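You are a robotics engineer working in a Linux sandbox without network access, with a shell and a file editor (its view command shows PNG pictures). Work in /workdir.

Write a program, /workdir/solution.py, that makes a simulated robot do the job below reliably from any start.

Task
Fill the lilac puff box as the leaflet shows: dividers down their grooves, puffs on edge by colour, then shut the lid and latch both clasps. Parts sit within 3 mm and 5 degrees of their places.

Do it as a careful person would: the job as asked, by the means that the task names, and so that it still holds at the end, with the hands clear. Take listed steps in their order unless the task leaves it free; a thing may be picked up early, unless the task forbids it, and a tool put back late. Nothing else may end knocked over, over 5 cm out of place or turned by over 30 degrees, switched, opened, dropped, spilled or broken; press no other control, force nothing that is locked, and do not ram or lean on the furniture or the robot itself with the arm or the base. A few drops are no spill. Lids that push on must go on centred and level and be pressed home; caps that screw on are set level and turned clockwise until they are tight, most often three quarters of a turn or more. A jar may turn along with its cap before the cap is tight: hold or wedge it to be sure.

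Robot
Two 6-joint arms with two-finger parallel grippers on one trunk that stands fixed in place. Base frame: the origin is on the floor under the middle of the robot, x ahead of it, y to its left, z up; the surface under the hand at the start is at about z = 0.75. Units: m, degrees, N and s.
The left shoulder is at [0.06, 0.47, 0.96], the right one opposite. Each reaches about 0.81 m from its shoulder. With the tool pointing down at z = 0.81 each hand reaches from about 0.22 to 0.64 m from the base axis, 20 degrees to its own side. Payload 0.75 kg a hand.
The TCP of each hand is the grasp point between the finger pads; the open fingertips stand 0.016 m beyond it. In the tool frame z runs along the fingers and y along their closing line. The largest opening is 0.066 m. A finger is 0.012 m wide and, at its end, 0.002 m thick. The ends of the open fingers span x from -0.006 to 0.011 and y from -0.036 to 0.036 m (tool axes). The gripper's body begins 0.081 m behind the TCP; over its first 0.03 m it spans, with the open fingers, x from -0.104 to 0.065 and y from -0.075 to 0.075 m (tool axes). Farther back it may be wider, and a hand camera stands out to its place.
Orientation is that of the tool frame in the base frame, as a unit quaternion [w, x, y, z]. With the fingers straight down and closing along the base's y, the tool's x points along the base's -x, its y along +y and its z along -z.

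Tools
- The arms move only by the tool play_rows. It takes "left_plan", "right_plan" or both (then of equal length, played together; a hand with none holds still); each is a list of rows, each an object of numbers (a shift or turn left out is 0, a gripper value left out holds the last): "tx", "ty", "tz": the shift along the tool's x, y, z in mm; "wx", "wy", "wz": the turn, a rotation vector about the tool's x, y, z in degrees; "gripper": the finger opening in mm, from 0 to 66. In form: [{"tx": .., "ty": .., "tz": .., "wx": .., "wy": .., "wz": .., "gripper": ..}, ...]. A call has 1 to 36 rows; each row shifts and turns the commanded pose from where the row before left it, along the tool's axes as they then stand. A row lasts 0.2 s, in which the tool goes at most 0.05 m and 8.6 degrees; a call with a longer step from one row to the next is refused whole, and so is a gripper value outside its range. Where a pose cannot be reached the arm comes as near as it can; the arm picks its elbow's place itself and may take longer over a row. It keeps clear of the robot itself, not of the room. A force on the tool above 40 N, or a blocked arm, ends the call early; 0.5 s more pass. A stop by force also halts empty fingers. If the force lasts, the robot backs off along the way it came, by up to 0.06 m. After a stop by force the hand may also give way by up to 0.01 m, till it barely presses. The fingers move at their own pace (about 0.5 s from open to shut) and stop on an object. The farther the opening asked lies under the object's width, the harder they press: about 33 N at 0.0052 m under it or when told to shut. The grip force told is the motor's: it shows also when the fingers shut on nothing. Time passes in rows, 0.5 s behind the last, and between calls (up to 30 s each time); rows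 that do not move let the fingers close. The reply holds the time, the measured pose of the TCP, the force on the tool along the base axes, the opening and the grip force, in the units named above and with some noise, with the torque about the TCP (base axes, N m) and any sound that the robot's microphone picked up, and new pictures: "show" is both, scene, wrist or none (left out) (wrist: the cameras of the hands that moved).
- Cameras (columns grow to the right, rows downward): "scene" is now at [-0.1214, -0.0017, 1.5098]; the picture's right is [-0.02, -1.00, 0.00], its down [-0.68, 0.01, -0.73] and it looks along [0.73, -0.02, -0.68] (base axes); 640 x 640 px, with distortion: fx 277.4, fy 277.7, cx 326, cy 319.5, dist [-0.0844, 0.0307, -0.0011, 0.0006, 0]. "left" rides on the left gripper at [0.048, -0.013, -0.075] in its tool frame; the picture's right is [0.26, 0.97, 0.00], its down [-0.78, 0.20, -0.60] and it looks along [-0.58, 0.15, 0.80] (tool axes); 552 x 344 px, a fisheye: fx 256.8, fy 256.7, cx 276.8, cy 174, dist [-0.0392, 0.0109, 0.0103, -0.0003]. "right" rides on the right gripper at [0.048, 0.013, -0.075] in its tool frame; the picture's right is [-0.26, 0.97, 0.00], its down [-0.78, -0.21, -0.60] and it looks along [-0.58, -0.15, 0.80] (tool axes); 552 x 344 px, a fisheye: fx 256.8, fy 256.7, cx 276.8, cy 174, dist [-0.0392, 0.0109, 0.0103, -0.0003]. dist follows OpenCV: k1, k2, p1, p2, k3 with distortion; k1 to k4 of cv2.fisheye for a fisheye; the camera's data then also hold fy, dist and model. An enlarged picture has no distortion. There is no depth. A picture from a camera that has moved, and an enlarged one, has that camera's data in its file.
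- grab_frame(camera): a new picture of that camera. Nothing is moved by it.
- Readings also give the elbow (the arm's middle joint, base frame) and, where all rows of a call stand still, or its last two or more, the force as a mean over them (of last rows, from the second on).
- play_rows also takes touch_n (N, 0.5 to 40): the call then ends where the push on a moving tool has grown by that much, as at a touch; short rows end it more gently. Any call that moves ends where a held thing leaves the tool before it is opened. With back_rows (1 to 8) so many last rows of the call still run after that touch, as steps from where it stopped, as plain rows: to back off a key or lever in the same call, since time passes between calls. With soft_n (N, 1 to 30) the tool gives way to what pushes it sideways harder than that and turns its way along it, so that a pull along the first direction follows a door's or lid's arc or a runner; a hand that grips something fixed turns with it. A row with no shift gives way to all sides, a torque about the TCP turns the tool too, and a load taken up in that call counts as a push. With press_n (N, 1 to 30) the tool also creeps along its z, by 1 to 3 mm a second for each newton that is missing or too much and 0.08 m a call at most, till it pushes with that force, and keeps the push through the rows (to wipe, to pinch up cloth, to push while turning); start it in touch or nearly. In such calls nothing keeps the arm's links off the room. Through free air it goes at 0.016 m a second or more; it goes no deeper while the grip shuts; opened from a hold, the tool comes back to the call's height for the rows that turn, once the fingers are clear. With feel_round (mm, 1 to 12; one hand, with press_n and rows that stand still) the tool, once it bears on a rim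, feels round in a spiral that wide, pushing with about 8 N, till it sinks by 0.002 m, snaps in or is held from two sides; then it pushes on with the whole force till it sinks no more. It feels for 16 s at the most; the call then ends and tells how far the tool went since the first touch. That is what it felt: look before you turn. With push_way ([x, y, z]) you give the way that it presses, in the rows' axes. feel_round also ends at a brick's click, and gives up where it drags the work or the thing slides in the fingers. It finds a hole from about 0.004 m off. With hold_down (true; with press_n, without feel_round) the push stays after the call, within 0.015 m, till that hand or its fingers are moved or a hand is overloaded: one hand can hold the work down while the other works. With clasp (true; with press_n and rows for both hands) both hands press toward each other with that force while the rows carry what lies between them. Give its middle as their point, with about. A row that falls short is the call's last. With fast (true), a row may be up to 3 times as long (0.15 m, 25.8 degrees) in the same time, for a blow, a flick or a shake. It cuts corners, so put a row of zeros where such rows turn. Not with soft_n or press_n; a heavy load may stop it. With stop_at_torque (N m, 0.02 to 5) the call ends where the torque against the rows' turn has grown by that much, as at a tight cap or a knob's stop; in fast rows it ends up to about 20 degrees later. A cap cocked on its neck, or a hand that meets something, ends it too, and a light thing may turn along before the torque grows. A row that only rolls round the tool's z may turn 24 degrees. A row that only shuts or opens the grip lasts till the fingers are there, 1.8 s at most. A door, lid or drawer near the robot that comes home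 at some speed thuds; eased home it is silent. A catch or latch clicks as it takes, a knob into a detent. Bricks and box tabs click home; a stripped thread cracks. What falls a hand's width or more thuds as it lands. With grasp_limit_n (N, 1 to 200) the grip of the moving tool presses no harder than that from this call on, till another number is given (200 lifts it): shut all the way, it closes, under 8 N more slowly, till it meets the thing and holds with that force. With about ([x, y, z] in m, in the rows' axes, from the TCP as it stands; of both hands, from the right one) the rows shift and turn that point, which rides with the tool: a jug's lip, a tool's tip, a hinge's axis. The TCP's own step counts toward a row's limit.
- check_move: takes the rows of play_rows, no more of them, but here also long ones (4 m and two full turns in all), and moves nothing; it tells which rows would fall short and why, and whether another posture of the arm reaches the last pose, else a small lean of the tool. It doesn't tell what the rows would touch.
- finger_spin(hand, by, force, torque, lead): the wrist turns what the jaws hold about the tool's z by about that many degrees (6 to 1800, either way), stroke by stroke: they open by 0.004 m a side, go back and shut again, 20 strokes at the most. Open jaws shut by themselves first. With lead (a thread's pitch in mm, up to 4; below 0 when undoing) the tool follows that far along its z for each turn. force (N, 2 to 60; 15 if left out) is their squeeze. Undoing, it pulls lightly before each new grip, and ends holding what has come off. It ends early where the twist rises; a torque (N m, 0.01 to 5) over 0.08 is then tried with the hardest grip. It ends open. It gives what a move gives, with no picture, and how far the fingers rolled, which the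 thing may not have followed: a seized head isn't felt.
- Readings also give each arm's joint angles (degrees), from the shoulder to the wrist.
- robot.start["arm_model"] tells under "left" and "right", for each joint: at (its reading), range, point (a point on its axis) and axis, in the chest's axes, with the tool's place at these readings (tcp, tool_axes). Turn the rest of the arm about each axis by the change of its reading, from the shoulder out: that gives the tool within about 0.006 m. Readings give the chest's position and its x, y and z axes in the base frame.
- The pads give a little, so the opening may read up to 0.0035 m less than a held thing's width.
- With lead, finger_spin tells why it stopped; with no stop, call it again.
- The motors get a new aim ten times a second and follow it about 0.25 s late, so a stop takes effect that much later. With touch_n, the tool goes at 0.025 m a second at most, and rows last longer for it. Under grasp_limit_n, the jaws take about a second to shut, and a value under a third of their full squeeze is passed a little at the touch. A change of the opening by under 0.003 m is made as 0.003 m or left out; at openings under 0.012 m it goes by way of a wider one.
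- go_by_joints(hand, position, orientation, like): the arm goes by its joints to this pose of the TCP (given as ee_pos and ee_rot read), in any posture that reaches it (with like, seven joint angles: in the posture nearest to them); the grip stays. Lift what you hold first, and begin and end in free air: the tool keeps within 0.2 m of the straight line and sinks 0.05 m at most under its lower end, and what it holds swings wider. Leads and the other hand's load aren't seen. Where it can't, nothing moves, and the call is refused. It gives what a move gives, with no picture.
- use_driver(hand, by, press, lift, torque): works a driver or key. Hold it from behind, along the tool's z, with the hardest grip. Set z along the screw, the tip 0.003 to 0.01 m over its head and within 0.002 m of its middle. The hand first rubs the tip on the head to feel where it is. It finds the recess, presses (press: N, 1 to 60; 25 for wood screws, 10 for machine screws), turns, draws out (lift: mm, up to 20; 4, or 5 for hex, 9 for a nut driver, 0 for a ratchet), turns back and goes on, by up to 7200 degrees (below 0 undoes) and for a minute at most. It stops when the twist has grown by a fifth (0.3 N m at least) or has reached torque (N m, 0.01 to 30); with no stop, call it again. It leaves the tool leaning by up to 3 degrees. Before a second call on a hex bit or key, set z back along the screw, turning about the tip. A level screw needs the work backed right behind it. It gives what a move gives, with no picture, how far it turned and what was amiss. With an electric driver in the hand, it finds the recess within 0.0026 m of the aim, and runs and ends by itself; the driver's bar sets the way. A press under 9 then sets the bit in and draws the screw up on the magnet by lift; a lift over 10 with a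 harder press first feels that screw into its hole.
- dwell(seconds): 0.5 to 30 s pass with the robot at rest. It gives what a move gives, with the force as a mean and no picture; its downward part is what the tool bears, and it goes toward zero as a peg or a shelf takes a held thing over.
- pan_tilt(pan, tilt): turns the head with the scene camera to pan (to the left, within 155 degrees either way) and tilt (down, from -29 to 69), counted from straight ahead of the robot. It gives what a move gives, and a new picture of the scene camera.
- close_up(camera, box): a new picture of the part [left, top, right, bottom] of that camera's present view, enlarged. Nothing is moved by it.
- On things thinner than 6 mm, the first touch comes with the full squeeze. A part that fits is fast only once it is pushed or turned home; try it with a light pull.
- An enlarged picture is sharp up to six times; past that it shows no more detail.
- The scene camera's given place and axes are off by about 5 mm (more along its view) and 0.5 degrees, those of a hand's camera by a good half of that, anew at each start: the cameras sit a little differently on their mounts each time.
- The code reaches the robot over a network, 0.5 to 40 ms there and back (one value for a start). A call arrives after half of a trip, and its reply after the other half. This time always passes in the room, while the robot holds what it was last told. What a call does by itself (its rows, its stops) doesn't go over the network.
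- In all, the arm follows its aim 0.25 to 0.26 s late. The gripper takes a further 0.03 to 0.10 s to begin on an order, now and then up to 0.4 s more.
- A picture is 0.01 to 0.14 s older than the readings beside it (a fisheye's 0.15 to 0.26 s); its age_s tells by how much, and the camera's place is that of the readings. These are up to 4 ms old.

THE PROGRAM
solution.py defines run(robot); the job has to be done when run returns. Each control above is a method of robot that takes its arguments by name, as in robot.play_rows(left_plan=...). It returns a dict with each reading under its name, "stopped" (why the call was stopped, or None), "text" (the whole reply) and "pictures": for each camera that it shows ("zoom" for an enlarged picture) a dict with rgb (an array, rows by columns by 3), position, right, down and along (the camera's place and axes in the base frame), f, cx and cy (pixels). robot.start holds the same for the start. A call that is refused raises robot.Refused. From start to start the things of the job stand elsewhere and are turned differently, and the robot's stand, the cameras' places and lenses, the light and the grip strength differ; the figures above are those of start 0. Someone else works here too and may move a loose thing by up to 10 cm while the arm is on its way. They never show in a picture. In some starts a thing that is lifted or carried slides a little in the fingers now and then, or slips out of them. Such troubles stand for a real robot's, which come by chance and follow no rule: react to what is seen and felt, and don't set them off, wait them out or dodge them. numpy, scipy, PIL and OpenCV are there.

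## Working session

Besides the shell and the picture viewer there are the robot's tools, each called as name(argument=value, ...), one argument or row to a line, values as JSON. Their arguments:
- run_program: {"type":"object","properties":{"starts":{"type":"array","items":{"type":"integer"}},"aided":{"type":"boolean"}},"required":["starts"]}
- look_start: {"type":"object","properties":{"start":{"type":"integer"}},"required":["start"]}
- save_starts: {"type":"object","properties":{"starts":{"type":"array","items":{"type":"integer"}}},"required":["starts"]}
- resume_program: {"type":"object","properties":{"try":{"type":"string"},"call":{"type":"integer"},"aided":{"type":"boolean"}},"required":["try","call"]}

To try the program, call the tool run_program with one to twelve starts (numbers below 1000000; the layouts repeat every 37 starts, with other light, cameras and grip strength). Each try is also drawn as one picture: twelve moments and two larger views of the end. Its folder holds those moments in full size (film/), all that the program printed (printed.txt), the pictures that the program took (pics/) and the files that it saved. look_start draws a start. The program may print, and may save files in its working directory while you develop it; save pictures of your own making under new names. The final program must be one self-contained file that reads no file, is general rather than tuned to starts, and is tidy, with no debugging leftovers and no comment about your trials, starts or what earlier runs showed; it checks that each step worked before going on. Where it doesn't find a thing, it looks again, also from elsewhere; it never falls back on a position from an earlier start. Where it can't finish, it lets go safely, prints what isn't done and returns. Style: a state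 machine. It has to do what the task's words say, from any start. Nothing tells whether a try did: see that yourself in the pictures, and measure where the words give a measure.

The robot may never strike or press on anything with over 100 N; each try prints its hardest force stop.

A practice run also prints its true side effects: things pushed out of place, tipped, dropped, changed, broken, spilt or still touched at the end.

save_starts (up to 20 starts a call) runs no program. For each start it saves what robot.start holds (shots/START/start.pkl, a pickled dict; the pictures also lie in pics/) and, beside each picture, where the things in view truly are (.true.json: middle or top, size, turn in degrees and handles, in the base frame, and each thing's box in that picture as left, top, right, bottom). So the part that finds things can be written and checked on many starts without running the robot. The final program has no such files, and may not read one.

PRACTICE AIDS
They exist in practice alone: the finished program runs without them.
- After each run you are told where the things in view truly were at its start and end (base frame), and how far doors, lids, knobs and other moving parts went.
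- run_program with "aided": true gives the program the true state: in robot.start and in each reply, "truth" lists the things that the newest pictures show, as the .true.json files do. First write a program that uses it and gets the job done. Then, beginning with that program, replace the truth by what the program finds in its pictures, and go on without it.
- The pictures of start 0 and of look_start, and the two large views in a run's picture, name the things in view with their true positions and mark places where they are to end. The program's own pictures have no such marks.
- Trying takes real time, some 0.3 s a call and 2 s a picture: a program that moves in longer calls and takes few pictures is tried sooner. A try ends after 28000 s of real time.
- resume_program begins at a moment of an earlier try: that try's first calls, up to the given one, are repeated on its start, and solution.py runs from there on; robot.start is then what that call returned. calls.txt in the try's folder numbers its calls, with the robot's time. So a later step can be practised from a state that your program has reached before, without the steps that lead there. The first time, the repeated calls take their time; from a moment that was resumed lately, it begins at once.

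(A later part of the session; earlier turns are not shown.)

```bash
cd /workdir && sed -n 1,420p src/job.py
```

```text
# ---------------------------------------------------------------- the job

CRUISE = 0.125
TILTS = range(0, 45, 4)
DIVIDER_GRIP = 0.009
PUFF_GRIP = 0.018
TRAY_RIBBON = -95.0
MEETING_TILTS = (78, -25)
LOOSE = np.r_[0.003, 0.003, 0.002, np.radians([2, 0.01, 3]), 0.05]
SEATED = np.r_[0.004, 0.002, 0.0004, np.radians([2, 0.01, 2]), 0.05]
OFFERED = np.r_[0.013, 0.013, 0.009, np.radians([1.5, 0.01, 4])]
FALLEN = np.r_[0.003, 0.003, 0.003, np.radians([5, 0.01, 5]), 0.03]
ANYHOW = np.r_[0.015, 0.015, 0.005, np.radians([15, 0.01, 15])]
NEARLY = np.r_[0.008, 0.008, 0.002, np.radians([2, 0.01, 2])]
SEEN_NEARER = 0.001
SIGHT_SLOPE = 0.75
PUFF_TOLERANCE = 0.0017
STRADDLE = 0.062


class Stuck(Exception):
    """A step has failed too often to go on."""


def raised(T, height):
    """A frame moved straight up or down to a height over the table."""
    return shift(z=TABLE + height - T[2, 3]) @ T


def pinch(P, tilt):
    """The tool pose that holds a puff at P by the top of its faces."""
    return hand_at(P @ shift(z=PUFF_GRIP), tilt)


def effort(arm, tilt, *frames, liked=5):
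    """How awkward it is for an arm to work at and above frames with its wrist tilted toward the robot."""
    poses = [hand_at(raised(T, height), tilt) for T in frames for height in (0.04, CRUISE)]
    return ((tilt - liked) / 8) ** 2 + 1000 * arm.strain(*poses)


def easiest(arms, *frames):
    """The arm and the tilt that serve some frames best."""
    return min(product(arms, TILTS), key=lambda way: effort(*way, *frames))


def straddle(B, k, arm, lean, x, z):
    """The tool pose with one fingertip at x and z before a clasp of a box at B, and the other over its lid."""
    side = SIDE[arm.name]
    return hand_at(B @ shift(x, CLASPS[k] + 0.003 * side, z) @ turn('y', -18) @ shift(STRADDLE / 2) @ turn('z', -90 * side), lean)


def latching(arms, B, k):
    """The least effort of latching a clasp of a box at B, with its arm and lean."""
    ways = [(lean / 10 + 1000 * arm.strain(straddle(B, k, arm, lean, -0.069, 0.116), straddle(B, k, arm, lean, -0.065, 0.047)),
             arm, lean) for arm in (arms if k == 0 else arms[::-1]) for lean in (10, 20, 30, 40)]
    return min(ways, key=lambda way: way[0])


def sighted(eye, T, height):
    """A frame slid along the line of sight to a height over the table."""
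    return pose(T[:3, :3], eye + (T[:3, 3] - eye) * (TABLE + height - eye[2]) / (T[2, 3] - eye[2]))


def off_flat(ribbon):
    """The turn about its axis by which a puff misses standing on a flat of its rim."""
    return ribbon % FACET - FACET / 2


class Job:
    """The states are methods, each of which returns the next one."""

    def __init__(self, robot):
        self.robot = robot
        self.arms = self.left, self.right = Arm(robot, 'left'), Arm(robot, 'right')
        self.box, self.rack, self.tray = Box(), Rack(), Tray()
        self.arm, self.goal = self.left, None
        self.strays, self.first_scene = [], None
        self.attempts = Counter()

    def run(self):
        state = self.begin
        while state:
            try:
                state = state()
            except Stuck as stuck:
                print('Giving up:', stuck)
                state = self.finish
            except (Trouble, self.robot.Refused) as trouble:
                state = self.note(trouble)

    def note(self, trouble):
        print('Trouble:', trouble)
        self.attempts['trouble'] += 1
        if self.attempts['trouble'] > 20:
            return self.finish
        if not isinstance(trouble, Strayed):
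            return self.survey
        self.strays.append(trouble)
        self.doubt_puffs(trouble.place, 0.06)
        return self.choose

    def spend(self, step, limit):
        """Counts an attempt at a step."""
        self.attempts[step] += 1
        if self.attempts[step] > limit:
            raise Stuck('%s has failed %d times' % (step, limit))
        return self.attempts[step]

    # ------------------------------------------------------------ getting about and looking

    def other(self, arm):
        return self.left if arm is self.right else self.right

    def park(self, arm, far=False):
        rest = shift(0.25, 0.55 * SIDE[arm.name], 1.02) if far else shift(0.3, 0.4 * SIDE[arm.name], 1.0)
        if arm.tool[1, 3] * SIDE[arm.name] < abs(rest[1, 3]) - 0.03 or arm.tool[2, 3] < 0.95:
            arm.rise(CRUISE)
            arm.travel(rest @ DOWN)

    def use(self, arm):
        """Makes an arm the working one and takes the other out of its way."""
        self.arm = arm
        self.park(self.other(arm))
        return arm

    def look(self, thing, half=0.95, needed=True):
        """Updates where a thing and the held part are; returns the picture."""
        view = self.arm.picture(half)
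        if not self.arm.locate(thing, view) and needed:
            raise Trouble('the %s is not where it was' % thing.name)
        if self.arm.part:
            self.arm.inspect(view)
        return view

    def approach(self, thing, goal):
        """Brings the hand over a thing, to the tool pose goal(), and looks."""
        arm = self.arm
        arm.rise(CRUISE)
        arm.head_for(thing)
        if thing.name in arm.offsets:
            arm.travel(goal())
            with suppress(Trouble):
                return self.look(thing)
        self.overlook(thing)
        arm.travel(goal())
        return self.look(thing)

    def head_picture(self, turn_no):
        """A picture of the table with both arms out of the way, from one of three angles."""
        for arm in self.arms:
            self.park(arm, far=True)
        pan, tilt = [(0, 52), (8, 47), (-8, 56)][turn_no % 3]
        scene = View(self.robot.pan_tilt(pan=pan, tilt=tilt)['pictures']['scene'])
        uv = np.clip(scene.project(corners_of((0.2, 0.75), (-0.55, 0.62), (0.78,))), 0, scene.w - 1)
        return View(self.robot.close_up(camera='scene', box=[int(k) for k in (*uv.min(0), *uv.max(0))])['pictures']['zoom'])

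    def overlook(self, thing):
        """Finds a thing afresh from high above it."""
        arm, above = self.arm, thing.pose @ shift(z=0.22)
        inward = unit((shoulder(arm.name) - above[:3, 3]) * [1, 1, 0])
        poses = [hand_at(pose(p=d * inward) @ above, tilt) for d in np.arange(0, 0.2, 0.01) for tilt in (10, 0)]
        arm.rise(CRUISE)
        arm.travel(min(poses, key=lambda T: arm.strain(T)))
        view = arm.picture(1.0, -0.3)
        if not arm.locate(thing, view, wide=True):
            raise Trouble('the %s does not show from above' % thing.name)
        if thing is self.tray and not thing.colours:
            thing.sort_colours(view, arm.tool @ arm.mount)

    # ------------------------------------------------------------ states: beginning, choosing and ending

    def begin(self):
        for arm in self.arms:
            if not arm.calibrate(arm.lens):
                arm.calibrate(View(self.robot.grab_frame(camera=arm.name)['pictures'][arm.name]))
        return self.survey

    def survey(self):
        """Finds the things on the table with the head camera; after a trouble, from another angle each time."""
        scene, things = self.head_picture(self.attempts['trouble']), [self.tray, self.box, self.rack]
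        self.first_scene = self.first_scene or scene
        for n, thing in enumerate(things):
            found = find_on_table(scene, thing, things[:n])
            if found is not None and (thing.pose is None or apart(found, thing.pose) > 0.02):
                thing.pose = thing.home = found
                for arm in self.arms:
                    arm.offsets.pop(thing.name, None)
            if thing.pose is None:
                raise Trouble('the %s does not show in the head camera' % thing.name)
        return self.choose

    def choose(self):
        """Picks the next step of the leaflet."""
        box = self.box
        for arm in self.arms:
            if arm.part:
                self.arm = arm
                return self.seat_divider if isinstance(arm.part, Divider) else self.carry_puff
        if any(T is None for T in box.puffs.values()):
            return self.check_puffs
        if self.strays:
            return self.find_stray
        if len(box.dividers) < len(GROOVES):
            return self.fetch_divider
        if not box.puffs and not self.attempts['room']:
            return self.make_room
        if self.misplaced():
            return self.lift_misplaced
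        if len(box.puffs) < len(PLACES):
            return self.fetch_puff
        if box.lid:
            return self.shut_lid
        return self.latch if len(box.latched) < len(CLASPS) else self.finish

    def finish(self):
        """Puts back what a hand still holds, takes the hands clear and tells what is left."""
        for arm in self.arms:
            with suppress(Trouble, self.robot.Refused):
                if arm.part:
                    self.put_back(self.use(arm))
            with suppress(Trouble, self.robot.Refused):
                self.park(arm)
        box = self.box
        seated = [T for T in box.puffs.values() if T is not None and np.linalg.norm(T[:2, 3]) < 0.003]
        left = {'dividers to set in': len(GROOVES) - len(box.dividers), 'puffs to set in place': len(PLACES) - len(seated),
                'lid to shut': int(box.lid > 0), 'clasps to latch': len(CLASPS) - len(box.latched)}
        undone = ', '.join('%d %s' % (count, what) for what, count in left.items() if count)
        print('Not done: ' + undone if undone else 'Done: the box is filled, shut and latched.')

    def put_back(self, arm):
        """Lays the held part down on the arm's own stand; returns where."""
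        stand = self.rack if arm is self.left else self.tray
        slot = max(set(range(len(stand.slots))) - stand.full, default=0)
        goal = stand.pose @ shift(*stand.slots[slot]) @ inv(arm.held)
        arm.rise(CRUISE)
        arm.head_for(stand)
        arm.travel(shift(z=0.08) @ goal)
        arm.glide(shift(z=0.015) @ goal)
        arm.release(min(arm.width + 0.014, 0.066))
        return goal @ arm.held

    # ------------------------------------------------------------ states: dividers

    def groove(self, k):
        return self.box.pose @ shift(0, GROOVES[k], SEAT_HEIGHT)

    def divider_grip(self, arm, source, k):
        """The least effort of moving a divider into a groove, with its tilt and how far off the middle it grips."""
        return min((effort(arm, tilt, source @ shift(-back), self.groove(k) @ shift(-back), liked=12) + 250 * back, tilt, back)
                   for tilt in TILTS for back in (0, 0.015))

    def fetch_divider(self):
        """Fills the grooves from the right; one that the left arm can't reach well is served by way of a nearer one."""
        box, rack = self.box, self.rack
        k = max(set(range(len(GROOVES))) - box.dividers)
        if box.name not in self.left.offsets:
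            self.use(self.left)
            self.overlook(box)
        slot = max(rack.full)

        def cost(j):
            onward = 1 + self.divider_grip(self.right, self.groove(j), k)[0] if j < k else 0
            return onward + (j not in box.dividers) * (1 + self.divider_grip(self.left, rack.pose @ shift(*rack.slots[slot]), j)[0])

        j = min(range(k, -1, -1), key=cost)
        if j in box.dividers:
            self.use(self.right)
            self.pull_divider(box, shift(0, GROOVES[j], SEAT_HEIGHT), k)
            box.dividers.discard(j)
        else:
            self.use(self.left)
            self.pull_divider(rack, shift(*rack.slots[slot]), j)
            rack.full.discard(slot)
        return self.seat_divider

    def pull_divider(self, thing, slot, k):
        arm, self.goal = self.arm, k
        tilt, back = self.divider_grip(arm, thing.pose @ slot, k)[1:]

        def above(height):
            return hand_at(thing.pose @ slot @ shift(-back, 0, DIVIDER_GRIP + height), tilt)

        arm.grip(0.016)
        self.approach(thing, lambda: above(0.08))
        arm.glide(above(0.032), step=0.02)
        self.look(thing)
        arm.settle(above(0.032), 0.002)
        arm.glide(above(0.0))
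        arm.settle(above(0.0), 0.0012)
        if not arm.take(Divider(), thing.pose @ slot):
            arm.grip(0.016)
            raise Trouble('the fingers shut on no divider in the %s' % thing.name)

    def seat_divider(self):
        """The near corner dips in first and draws the box along, so that the far one clears the far rim."""
        arm, box, k = self.use(self.arm), self.box, self.goal
        self.spend('setting in divider %d' % k, 8)

        def corner_at(x, z, dip=0):
            corner = box.pose @ shift(x, GROOVES[k], z) @ turn('y', -dip)
            return corner @ shift(Divider.half[0], 0, Divider.half[2]) @ inv(arm.held)

        self.approach(box, lambda: corner_at(-0.042, 0.082, 7))
        arm.glide(corner_at(-0.0425, 0.063, 7))
        self.look(box, 0.7)
        arm.settle(corner_at(-0.0425, 0.063, 7), 0.0009)
        arm.glide(corner_at(-0.0448, 0.056, 7), corner_at(-0.048, 0.0505, 7), step=0.003)
        arm.settle(corner_at(-0.0482, 0.0505, 7), 0.0018, 2)
        log('    drawn', fmt(inv(corner_at(-0.0482, 0.0505, 7) @ arm.held) @ arm.tool @ arm.held))
        arm.glide(corner_at(-0.0485, 0.045, 2.5), step=0.003)
        self.look(box, 0.7, needed=False)
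        ends = apply(inv(self.groove(k)) @ arm.tool @ arm.held, corners_of((-0.045, 0.045), (0,), (-Divider.half[2],)))
        log('    ends', ends.ravel() * 1000)
        if np.abs(ends[:, 1]).max() < 0.0033 and ends[:, 2].max() < 0.054 - SEAT_HEIGHT:
            arm.glide(corner_at(-0.0465, 0.035), corner_at(-0.0452, 0.008), step=0.008)
            log('    depth', fmt(inv(self.groove(k)) @ arm.tool @ arm.held))
            if (inv(self.groove(k)) @ arm.tool @ arm.held)[2, 3] < 0.014:
                arm.release(0.012)
                return self.check_divider
        arm.rise(CRUISE)
        return self.seat_divider

    def check_divider(self):
        arm, box, k = self.arm, self.box, self.goal
        box.dividers.add(k)
        arm.rise(0.085)
        arm.glide(pose(p=0.06 * SIDE[arm.name] * box.pose[:3, 1]) @ arm.tool, step=0.02)
        offset = box.divider_offset(self.look(box), arm.tool @ arm.mount, k)
        log('    seated', k, offset)
        if offset is None or offset > 0.0034:
            box.dividers.discard(k)
            raise Strayed(Divider(), self.groove(k), 'does not show in its groove')
        return self.choose

    def make_room(self):
        """Slides the box a little by its middle divider, if its clasps lie too near the robot for a hand to get at."""
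        box, k = self.box, len(GROOVES) // 2
        self.attempts['room'] += 1

        def cost(B):
            latches = [latching(self.arms, shift(-0.005) @ B, j)[0] for j in range(len(CLASPS))]
            return max(latches) + 6 * (B is not box.pose) + 50 * np.linalg.norm((B - box.pose)[:3, 3])

        goal = min([box.pose] + [shift(d) @ box.home for d in (0.02, 0.03, 0.04)], key=cost)
        if goal is box.pose:
            return self.choose
        log('ROOM', fmt(inv(box.pose) @ goal), cost(box.pose), cost(goal))
        arm = self.use(easiest(self.arms, self.groove(k), goal)[0])
        self.pull_divider(box, shift(0, GROOVES[k], SEAT_HEIGHT), k)
        arm.glide(shift(z=0.002) @ goal @ inv(box.pose) @ arm.tool, step=0.004)
        moved = arm.tool @ arm.held @ shift(0, -GROOVES[k])
        box.pose = flat_pose(*moved[:2, 3], TABLE, yaw_of(moved))
        arm.release(0.012)
        return self.check_divider

    # ------------------------------------------------------------ states: puffs

    def place(self, k):
        """Where a puff shows to the hands' cameras when it stands in its place."""
        return self.box.pose @ shift(-SEEN_NEARER, 0.995 * PLACES[k][1] - 0.0002, SEAT_HEIGHT)

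    def placer(self, k):
        """The arm that sets a puff in; the right one spares the hand-over."""
        costs = {arm: min(effort(arm, tilt, self.place(k)) for tilt in TILTS) for arm in self.arms}
        return self.right if costs[self.right] < costs[self.left] + 3.6 else self.left

    def free_places(self, colour=None):
        """The free places, of one colour if asked, in the order in which they are filled."""
        free = [k for k in range(len(PLACES)) if k not in self.box.puffs and colour in (None, PLACES[k][0])]
        return sorted(free, key=lambda k: (k // 2, k % 2 != (self.placer(k | 1) is self.left)))

    def known_puffs(self):
        """The colours and poses of the puffs that stand in the tray or in the box."""
        tray = self.tray
        known = [(tray.colours and tray.colours[j], tray.pose @ shift(*tray.slots[j])) for j in tray.full]
        return known + [(PLACES[k][0], self.place(k) @ T) for k, T in self.box.puffs.items() if T is not None]

    def doubt_puffs(self, place, reach):
        self.box.puffs.update({k: None for k in self.box.puffs if apart(self.place(k), place) < reach})

    def fetch_puff(self):
        """Takes a puff so turned in the fingers that it will come down on a flat of its rim."""
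        arm, tray = self.use(self.right), self.tray
        arm.grip(0.028)
        if not tray.colours:
            self.overlook(tray)
        k = self.free_places()[0]
        slot = min(j for j in tray.full if tray.colours[j] == PLACES[k][0])
        puff, placer = Puff(PLACES[k][0]), self.placer(k)
        direct = placer is arm
        lag = -off_flat(TRAY_RIBBON - (0 if direct else MEETING_TILTS[0] - MEETING_TILTS[1] - 3.5))

        def place():
            return tray.pose @ shift(*tray.slots[slot])

        ways = [(later + lag + n * FACET, later) for later in range(0, 45, 2) for n in (-2, -1, 0, 1)]
        tilt, later = min((way for way in ways if -10 < way[0] < 45),
                          key=lambda way: effort(arm, way[0], place()) + 2 * effort(placer, way[1], self.place(k)))
        turned = turn('y', later * direct - tilt)

        def above(P, height):
            return shift(z=height) @ pinch(P @ turned, later * direct)

        self.approach(tray, lambda: above(place(), 0.07))
        arm.glide(above(place(), 0.025), step=0.02)
        view = self.look(tray)
        seen = arm.spot(puff, [place()], view, SEATED)
        if seen is None:
            tray.full.discard(slot)
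            raise Strayed(puff, place(), 'does not show in its slot')
        P = pose(place()[:3, :3], seen[:3, 3])
        arm.glide(above(P, 0.0))
        arm.settle(above(P, 0.0), 0.0015)
        tray.full.discard(slot)
        if not arm.take(puff, P @ turned):
            arm.grip(0.028)
            raise Strayed(puff, place(), 'was missed by the fingers')
        self.goal, puff.placer, puff.tilt = k, placer.name, later
        puff.drift = (0.0001 if direct else 0.0006, -0.0004 * SIDE[placer.name])
```

```bash
cd /workdir && sed -n 420,830p src/job.py
```

```text
        puff.drift = (0.0001 if direct else 0.0006, -0.0004 * SIDE[placer.name])
        return self.carry_puff

    def carry_puff(self):
        arm = self.arm
        if not arm.by_rim and any(apart(stray.place, self.place(self.goal)) < 0.05 for stray in self.strays):
            return self.lay_aside
        return self.hand_over if arm.by_rim or arm.part.placer != arm.name else self.seat_puff

    def meeting(self, giver, taker):
        """The tool pose in which a puff is offered, and in that tool's frame the puff as the other hand will hold it."""
        side, tilt = SIDE[taker.name], giver.part.tilt
        if not giver.by_rim:
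            place = flat_pose(0.3, 0.06 * side, 0.98, 35 * side)
            offer = pinch(place @ turn('y', -MEETING_TILTS[0]), 0)
            return offer, pose((inv(offer) @ place @ turn('y', tilt - MEETING_TILTS[1]))[:3, :3], giver.held[:3, 3])
        ways = []
        for u in RANDOM.uniform(-1, 1, (12000, 8)):
            held = giver.held @ turn('y', 20 * u[0] + 180 * (u[1] > 0)) @ turn('z', 180 * (u[2] > 0))
            take = hand_at(flat_pose(0.36 + 0.06 * u[3], 0.1 * u[4], 1.0, 90 * u[5]) @ turn('x', 80 * u[6]), 60 * u[7])
            offer = take @ inv(pinch(held, tilt))
            giving, taking = offer[:3, 2], take[:3, 2]
            if giving[1] * side > 0.3 and giving[2] < 0.1 and taking @ (0, side, 1) < -0.7 and giving @ taking < 0.1:
                strain = giver.strain(offer, offer @ shift(z=-0.05)) + taker.strain(take, take @ shift(z=-0.1))
                rolls = sum(abs(inverse(arm.name, T)[5]) for arm, T in ((giver, offer), (taker, take)))
                ways.append((1000 * strain + rolls + 12 * max(giving @ taking, -0.5) + taking @ offer[:3, 0], offer, held))
        if not ways:
            raise Stuck('the hands find no way to meet')
        return min(ways, key=lambda way: way[0])[1:]

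    def hand_over(self):
        giver, taker, puff = self.arm, self.other(self.arm), self.arm.part
        side = SIDE[taker.name]
        giver.rise(CRUISE)
        giver.inspect(giver.picture())
        offer, held = self.meeting(giver, taker)
        taker.rise(CRUISE)
        taker.grip(0.03)
        taker.travel(shift(0.3, 0.25 * side, 1.04) @ DOWN)
        giver.travel(offer)
        P = giver.tool @ held

        def short(distance):
            return pinch(P, puff.tilt) @ shift(z=-distance)

        taker.travel(short(0.1), short(0.05))
        for distance, wide in ((0.015, OFFERED), (0.0, None)):
            seen = taker.spot(puff, [P], taker.picture(), LOOSE, wide)
            if seen is None:
                taker.travel(short(0.1))
                giver.wait(0.5)
                giver.check_hold()
                raise Trouble('the offered puff does not show')
            P = seen
            taker.glide(short(distance))
        taker.settle(short(0.0), 0.0015)
        if not taker.take(puff, P):
            taker.grip(0.03)
            taker.travel(short(0.1))
            giver.wait(0.5)
            giver.check_hold()
            raise Trouble('the fingers shut on no puff in the hand-over')
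        self.arm = taker
        giver.release(0.066 if giver.by_rim else 0.03)
        giver.travel(giver.tool @ shift(z=-0.05), shift(0.3, -0.4 * side, 1.0) @ DOWN)
        taker.inspect(taker.picture())
        return self.carry_puff

    def seat_puff(self):
        arm, puff = self.use(self.arm), self.arm.part

        def above(height):
            return self.place(self.goal) @ shift(z=height) @ inv(arm.held)

        view = self.approach(self.box, lambda: above(0.075))
        ribbon = puff.ribbon(view, inv(arm.mount) @ arm.held)
        log('    ribbon', ribbon)
        if ribbon is not None:
            arm.held = arm.held @ turn('y', off_flat(ribbon))
            if arm.strain(above(0.06)) > 0.009:
                arm.held = arm.held @ turn('y', FACET)
        arm.glide(above(0.06), step=0.02)
        arm.glide(above(0.03))
        return self.drop_puff

    def drop_puff(self):
        """Lets go with the fingertips level with the dividers' tops."""
        arm, k, drift = self.arm, self.goal, self.arm.part.drift

        def goal():
            tips = apply(inv(arm.held) @ TIP, [(-0.005, 0, 0), (0.005, 0, 0)])[:, 2].min()
            drop = np.clip(RIM_HEIGHT - 0.002 - SEAT_HEIGHT - tips, 0.003, 0.013)
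            return self.place(k) @ shift(-drift[0], -drift[1], drop) @ inv(arm.held)

        self.look(self.box, needed=False)
        arm.glide(goal())
        for _ in range(4):
            arm.settle(goal(), 0.0008)
            arm.ease(STILL)
            self.look(self.box, needed=False)
            if arm.off_by(goal()) < 0.0011:
                break
        if np.linalg.norm((arm.tool @ arm.held - goal() @ arm.held)[:3, 3]) > 0.005:
            self.doubt_puffs(self.place(k), 0.02)
            return self.lay_aside
        log('AT', arm.name, k, fmt(inv(self.place(k)) @ arm.tool @ arm.held))
        arm.release(0.017)
        self.box.puffs[k] = None
        arm.rise(0.09)
        arm.wait(1.5)
        self.measure_puffs(k, self.look(self.box))
        return self.choose

    def check_puffs(self):
        """Looks at a puff that may have moved."""
        k = min(k for k, T in self.box.puffs.items() if T is None)
        arm, tilt = easiest(self.arms, self.place(k))
        self.use(arm).grip(0.03)
        self.measure_puffs(k, self.approach(self.box, lambda: hand_at(raised(self.place(k), 0.1), tilt)))
        return self.choose

    def measure_puffs(self, k, view):
        """Notes how the puffs of a compartment stand to their places; one that isn't there has strayed."""
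        puffs = self.box.puffs
        for j in {k, k ^ 1} & set(puffs):
            puff = Puff(PLACES[j][0])
            seen = self.arm.spot(puff, [self.place(j) @ shift(x) for x in (0, -0.011, 0.011)], view, SEATED)
            if seen is None:
                del puffs[j]
                self.strays.append(Strayed(puff, self.place(j), 'does not show in its place'))
            else:
                off = inv(self.place(j)) @ seen
                puffs[j] = shift(SIGHT_SLOPE * off[2, 3], 0, -off[2, 3]) @ off
            log('SEEN', self.arm.name, j, seen is not None and fmt(puffs[j]))

    def misplaced(self):
        """The puffs to set again; with each time that one was, it may come nearer to the leaflet's limit."""
        return [k for k, T in self.box.puffs.items() if T[1, 1] < np.cos(np.radians(3.8))
                or np.linalg.norm(T[:2, 3]) > min(PUFF_TOLERANCE + 0.0002 * self.attempts['setting puff %d' % k], 0.0027)]

    def lift_misplaced(self):
        """Takes a puff again by its faces; it stands on a flat now, and so it will come down as it is held."""
        box, k = self.box, self.misplaced()[0]
        self.spend('setting puff %d' % k, 10)
        arm, tilt = easiest([self.placer(k)], self.place(k))
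        puff, P, side = Puff(PLACES[k][0]), box.puffs[k], (-1) ** k
        log('CORRECT', k, fmt(P))

        def above(height, room):
            """The grip, kept off the divider by some room."""
            return self.place(k) @ pinch(shift(P[0, 3], side * min(side * P[1, 3], -room), height), tilt)

        self.use(arm).grip(0.0175)
        if (arm.tool @ TIP)[2, 3] > TABLE + 0.1:
            self.approach(box, lambda: above(0.07, 0))
        arm.glide(above(0.014, 0.0003))
        self.look(box, needed=False)
        arm.settle(above(0.014, 0.0003), 0.0008)
        self.doubt_puffs(self.place(k), 0.02)
        arm.glide(above(0.009, 0.0003), above(0.001, 0.0015), step=0.003)
        arm.settle(above(0.001, 0.0015), 0.0015, 2)
        log('    down', fmt(inv(self.place(k)) @ arm.tool @ TIP @ DOWN))
        del box.puffs[k]
        blocked = (inv(self.place(k)) @ arm.tool @ TIP)[2, 3] > PUFF_GRIP + 0.004
        if blocked or not arm.take(puff, self.place(k) @ shift(P[0, 3])):
            arm.grip(0.0175)
            raise Strayed(puff, self.place(k) @ P, 'leaves the fingers no room')
        self.goal, puff.placer, puff.tilt, puff.drift = k, arm.name, tilt, (0, 0)
        arm.glide(shift(z=0.012) @ arm.tool)
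        return self.drop_puff

    # ------------------------------------------------------------ states: parts that have strayed

    def lay_aside(self):
        """Puts a puff down for later, since something is in the way in its compartment."""
        puff = self.arm.part
        self.strays.append(Strayed(Puff(puff.colour), self.put_back(self.use(self.arm)), 'was laid aside'))
        return self.choose

    def view_of(self, place, half):
        """A picture of a place, by which the arm also takes its bearings from the nearest thing."""
        thing = min((self.box, self.rack, self.tray), key=lambda thing: apart(thing.pose, place))
        view = self.arm.picture_of(place, half)
        if thing.name in self.arm.offsets:
            self.arm.locate(thing, view)
        return view

    def peer(self, place, height):
        """Takes the hand's camera as nearly straight above a place as the arm allows."""
        arm = self.arm
        inward = unit((shoulder(arm.name) - place[:3, 3]) * [1, 1, 0])
        ways = []
        for yaw, tilt, short in product(range(-180, 180, 20), (-20, -5, 10), np.arange(0, 0.2, 0.015)):
            R = hand_at(turn('z', yaw), tilt)[:3, :3]
            T = pose(R, raised(place, height)[:3, 3] + short * inward - R @ arm.mount[:3, 3])
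            ways.append((1000 * arm.strain(T) + 100 * short + inverse(arm.name, T)[5] ** 2, T))
        arm.travel(min(ways, key=lambda way: way[0])[1])

    def patches(self, part, view, camera, place):
        """Where a part's colour shows in a picture, nearest to a place first; known puffs don't count."""
        for colour, P in self.known_puffs():
            if colour == part.colour:
                part.blank(view, inv(camera) @ P)
        return sorted(part.patches(view, camera), key=lambda T: apart(T, place))

    def find_stray(self):
        """Looks down on where a part was last known, from high up and then from nearer."""
        stray = self.strays[0]
        part = stray.part = Puff(stray.part.colour)
        self.spend('fetching back a ' + part.name, 10)
        for height, half in ((0.29, 0.9), (0.23, 0.6)):
            arm = self.use(min(self.arms, key=lambda arm: apart(pose(p=shoulder(arm.name)), stray.place)))
            arm.rise(CRUISE)
            arm.grip(0.066)
            self.peer(stray.place, height)
            view, camera = self.view_of(stray.place, half), arm.tool @ arm.mount
            guesses = [sighted(camera[:3, 3], patch @ stance, floor + part.height(stance))
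                       for patch in self.patches(part, view, camera, stray.place)[:3]
                       for stance in part.stances for floor in (0.003, 0.02, 0.05)]
            seen = arm.spot(part, guesses, view, FALLEN, ANYHOW)
            log('    stray', seen is not None and fmt(inv(self.box.pose) @ seen), seen is not None and seen[:3, 1])
            if seen is None:
                return self.scan_table
            stray.place = sighted(camera[:3, 3], seen, max(seen[2, 3] - TABLE, part.height(seen)))
        for k in self.free_places(part.colour):
            off = inv(self.place(k)) @ stray.place
            if np.all(np.abs(off[:3, 3]) < (0.012, 0.003, 0.006)) and abs(off[1, 1]) > 0.99 and not self.attempts['setting puff %d' % k]:
                self.attempts['setting puff %d' % k] += 1
                self.box.puffs[k] = None
                self.strays.pop(0)
                return self.choose
        return self.pick_stray

    def scan_table(self):
        """Seeks a part's colour with the head camera, where there was none at first; other strays come first meanwhile."""
        stray, before = self.strays.pop(0), self.first_scene
        self.strays.append(stray)
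        attempt = self.spend('seeking a ' + stray.part.name, 6)
        view = self.head_picture(attempt - 1)
        fresh = [T for T in self.patches(stray.part, view, view.T, stray.place)
                 if apart(T, self.tray.pose) < 0.13 or not sample(stray.part.colouring(before), before.project([[T[:3, 3]]])) > 0.5]
        log('    scan', [fmt(T) for T in fresh])
        stray.place = fresh[(attempt - 1) % len(fresh)] if fresh else shift(*RANDOM.normal(size=2) * 0.05) @ stray.place
        return self.choose

    def room(self, points, place):
        """How far points near a place are from the table and from all that is on it; foam gives a little."""
        gaps = [points[..., 2] - TABLE] + [thing.gap(apply(inv(thing.pose), points))
                                           for thing in (self.box, self.rack, self.tray) if apart(thing.pose, place) < 0.3]
        gaps += [Puff.gap(apply(inv(P), points)) + 0.003 for _, P in self.known_puffs() if apart(P, place) < 0.1]
        return np.min(gaps, 0)

    def best_grip(self, arm, part, place):
        """The opening and the tool pose that take a part with the most room round the fingers and nothing else between them."""
        def lack(gaps, wanted):
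            return np.maximum(wanted - 1000 * gaps.min(1), 0) ** 2

        ways = []
        for opening, poses, poor in part.grips(place):
            steep = poses[:, 2, 2] < -0.65
            poses, poor = poses[steep], poor[steep]
            hand, between = (points @ poses[:, :3, :3].transpose(0, 2, 1) + poses[:, None, :3, 3] for points in (
                np.vstack([finger_points(opening), HAND_OUTLINE]),
                corners_of((0, 0.008), np.arange(-opening / 2, opening / 2, 0.002), (0.015,))))
            cost = poor + 8 * (1 + poses[:, 2, 2]) + 0.5 * lack(part.gap(apply(inv(place), hand)), 3)
            cost += 0.6 * lack(self.room(hand, place), 4) + 30 * (self.room(between, place).min(1) < 0)
            ways += [(cost[n] + 1000 * arm.strain(poses[n], poses[n] @ shift(z=-0.09)) + 0.4 * inverse(arm.name, poses[n])[5] ** 2,
                      opening, poses[n]) for n in np.argsort(cost)[:150]]
        if not ways:
            raise Trouble('no grip fits the %s' % part.name)
        log('    grip', min(ways, key=lambda way: way[0])[:2], fmt(inv(self.box.pose) @ min(ways, key=lambda way: way[0])[2] @ TIP @ DOWN))
        return min(ways, key=lambda way: way[0])[1:]

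    def pick_stray(self):
        stray, arm = self.strays[0], self.arm
        puff, k = stray.part, self.free_places(stray.part.colour)[0]
        opening, goal = self.best_grip(arm, puff, stray.place)
        arm.grip(opening)
        arm.travel(raised(goal @ shift(z=-0.09), max(CRUISE + 0.016, (goal @ shift(z=-0.09))[2, 3] - TABLE)))
        arm.glide(goal @ shift(z=-0.09), goal @ shift(z=-0.035), step=0.02)
        view, camera = self.view_of(stray.place, 0.8), arm.tool @ arm.mount
        self.patches(puff, view, camera, stray.place)
        seen = arm.spot(puff, [stray.place], view, FALLEN, NEARLY)
        if seen is not None:
            way = pose(p=(sighted(camera[:3, 3], seen, stray.place[2, 3] - TABLE) - stray.place)[:3, 3])
            goal, stray.place = way @ goal, way @ stray.place
        arm.settle(goal @ shift(z=-0.035), 0.0015, 2)
        self.doubt_puffs(stray.place, 0.05)
        arm.glide(goal, step=0.006)
        arm.settle(goal, 0.001, 2)
        log('    reached', fmt(inv(goal) @ arm.tool))
        self.goal, puff.placer, puff.drift = k, self.placer(k).name, (0.0003, 0)
        puff.tilt = easiest([self.placer(k)], self.place(k))[1]
        upright = pose((arm.tool @ DOWN @ turn('y', puff.tilt))[:3, :3], stray.place[:3, 3])
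        taken = arm.take_by_rim(puff, stray.place) if opening > WIDE else arm.take(puff, upright)
        log('    width', arm.width)
        if taken:
            self.strays.pop(0)
        else:
            arm.grip(opening)
        arm.glide(arm.tool @ shift(z=-0.06))
        if taken and arm.by_rim:
            arm.rise(CRUISE)
            seen = arm.spot(puff, [arm.tool @ arm.held @ turn('x', a) for a in (0, -20, 20, -40, 40)], arm.picture(), FALLEN)
            arm.held = arm.held if seen is None else inv(arm.tool) @ seen
        return self.choose

    # ------------------------------------------------------------ states: lid and clasps

    def lid_sweep(self, arm, tilt, first, last):
        """Tool poses that go down beside the open lid's end, under it, and with it over its top."""
        side = SIDE[arm.name]
        angles = np.array([165, 150, 130, 110, 90, 75, 60, 45, 30])
        clear = np.interp(angles, (30, 60, 130), (0.01, 0.014, 0.018))
        points = [(0.12, 0.165, 0.12), (0.12, 0.16, 0.06), (0.12, 0.155, 0.03), (0.12, 0.117, 0.03)]
        points += [apply(lid_pose(a), (-0.017, 0.117, 0.0692 + c)) for a, c in zip(angles, clear)]
        headings = np.interp([180] * 4 + list(angles), (60, 150), (last, first))
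        return [hand_at(self.box.pose @ flat_pose(x, side * y, z, side * h), tilt) for (x, y, z), h in zip(points, headings)]

    def shut_lid(self):
        """Lifts the lid by its end with the shut fingers and carries it over its top."""
        box = self.box
        self.spend('shutting the lid', 4)

        def cost(way):
            arm, tilt, first, last = way
            unusual = (58 - tilt) / 2 + ((first + 62) / 12) ** 2 + ((last + 80) / 15) ** 2 + 3 * (arm is self.right)
            return unusual + 1000 * arm.strain(*self.lid_sweep(*way))

        way = min(product(self.arms, (58, 52), range(-94, -37, 8), (-70, -80, -92, -102)), key=cost)
        log('LID', way[0].name, way[1:], cost(way))
        arm, end = self.use(way[0]), shift(0.03, 0.09 * SIDE[way[0].name], CRUISE)
        arm.grip(0.0, grasp_limit_n=200)
        self.approach(box, lambda: hand_at(box.pose @ end, easiest([arm], box.pose @ end)[1]))
        arm.travel(*self.lid_sweep(*way)[:2])
        self.look(box, needed=False)
        for T in self.lid_sweep(*way)[2:]:
            arm.glide(T)
        box.lid = 0
        arm.rise(0.16)
        return self.latch

    def latch(self):
        """The near fingertip swings the clasp in and stays above its lip, where a squeeze can't jam."""
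        box = self.box
        k = min(set(range(len(CLASPS))) - box.latched)
        attempt = self.spend('latching clasp %d' % k, 5)
        arm, lean = latching(self.arms, box.pose, k)[1:]
        log('LATCH', k, arm.name, lean, latching(self.arms, box.pose, k)[0])

        def at(x, z):
            return straddle(box.pose, k, arm, lean, x, z)

        def front():
            arm.travel(at(-0.069, 0.116))
            view = arm.picture()
            if not arm.locate(box, view, wide=True):
                raise Trouble('the shut box does not show')
            return box.clasp_front(view, arm.tool @ arm.mount, CLASPS[k])

        self.use(arm).rise(0.13)
        arm.head_for(box)
        arm.grip(STRADDLE, grasp_limit_n=200)
        out = front()
        log('    front', out)
        if out is None:
            box.lid = 180.0
            raise Trouble('no clasp shows at the front of the box')
        arm.glide(at(-0.067, 0.076), step=0.02)
        self.look(box, needed=False)
        arm.settle(at(-0.067, 0.076), 0.0015, 2)
        arm.glide(at(-0.066, 0.064), at(-0.061, 0.054), step=0.003)
        clicked = self.squeeze_clasp(arm, min(21 + 3 * attempt, 30))
        arm.grip(0.066, grasp_limit_n=200)
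        arm.rise(0.095)
        out = front()
        log('    front', out)
        if out is not None and out < (0.065 if clicked else 0.064):
            box.latched.add(k)
        return self.choose

    def squeeze_clasp(self, arm, press):
        """Holds the lid down with the far finger and squeezes until the clasp clicks; tells whether it did."""
        way = unit(unit((shoulder(arm.name) - arm.tool[:3, 3]) * [1, 1, 0]) * 0.25 + self.box.pose[:3, 0] * 0.1 - [0, 0, 1])
        tips = apply(arm.tool @ TIP, [(0, s * STRADDLE / 2, 0) for s in (-1, 1)])
        pivot = pose(self.box.pose[:3, :3], tips[tips[:, 2].argmax()])
        roll = row_of(inv(arm.tool) @ pivot @ turn('y', -1.1) @ inv(pivot) @ arm.tool)
        opening, arm.clicks = STRADDLE, 0
        with suppress(Trouble):
            arm.send([STILL] * 10, press_n=press, push_way=list(way @ arm.tool[:3, :3]))
            while not arm.clicks and opening > max(arm.width - 0.011, 0.044):
                opening -= 0.003
                arm.send([dict(roll, gripper=1000 * opening), STILL])
        with suppress(Trouble):
            for limit in (8, 2):
                arm.send([STILL] * 3, grasp_limit_n=limit)
            height = arm.tool[2, 3]
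            for _ in range(5):
                arm.send([row_of(pose(p=-0.003 * way @ arm.tool[:3, :3]))] * 4)
                if arm.tool[2, 3] > height + 0.003:
                    break
        arm.lose_track()
        return arm.clicks > 0


def run(robot):
    Job(robot).run()
```

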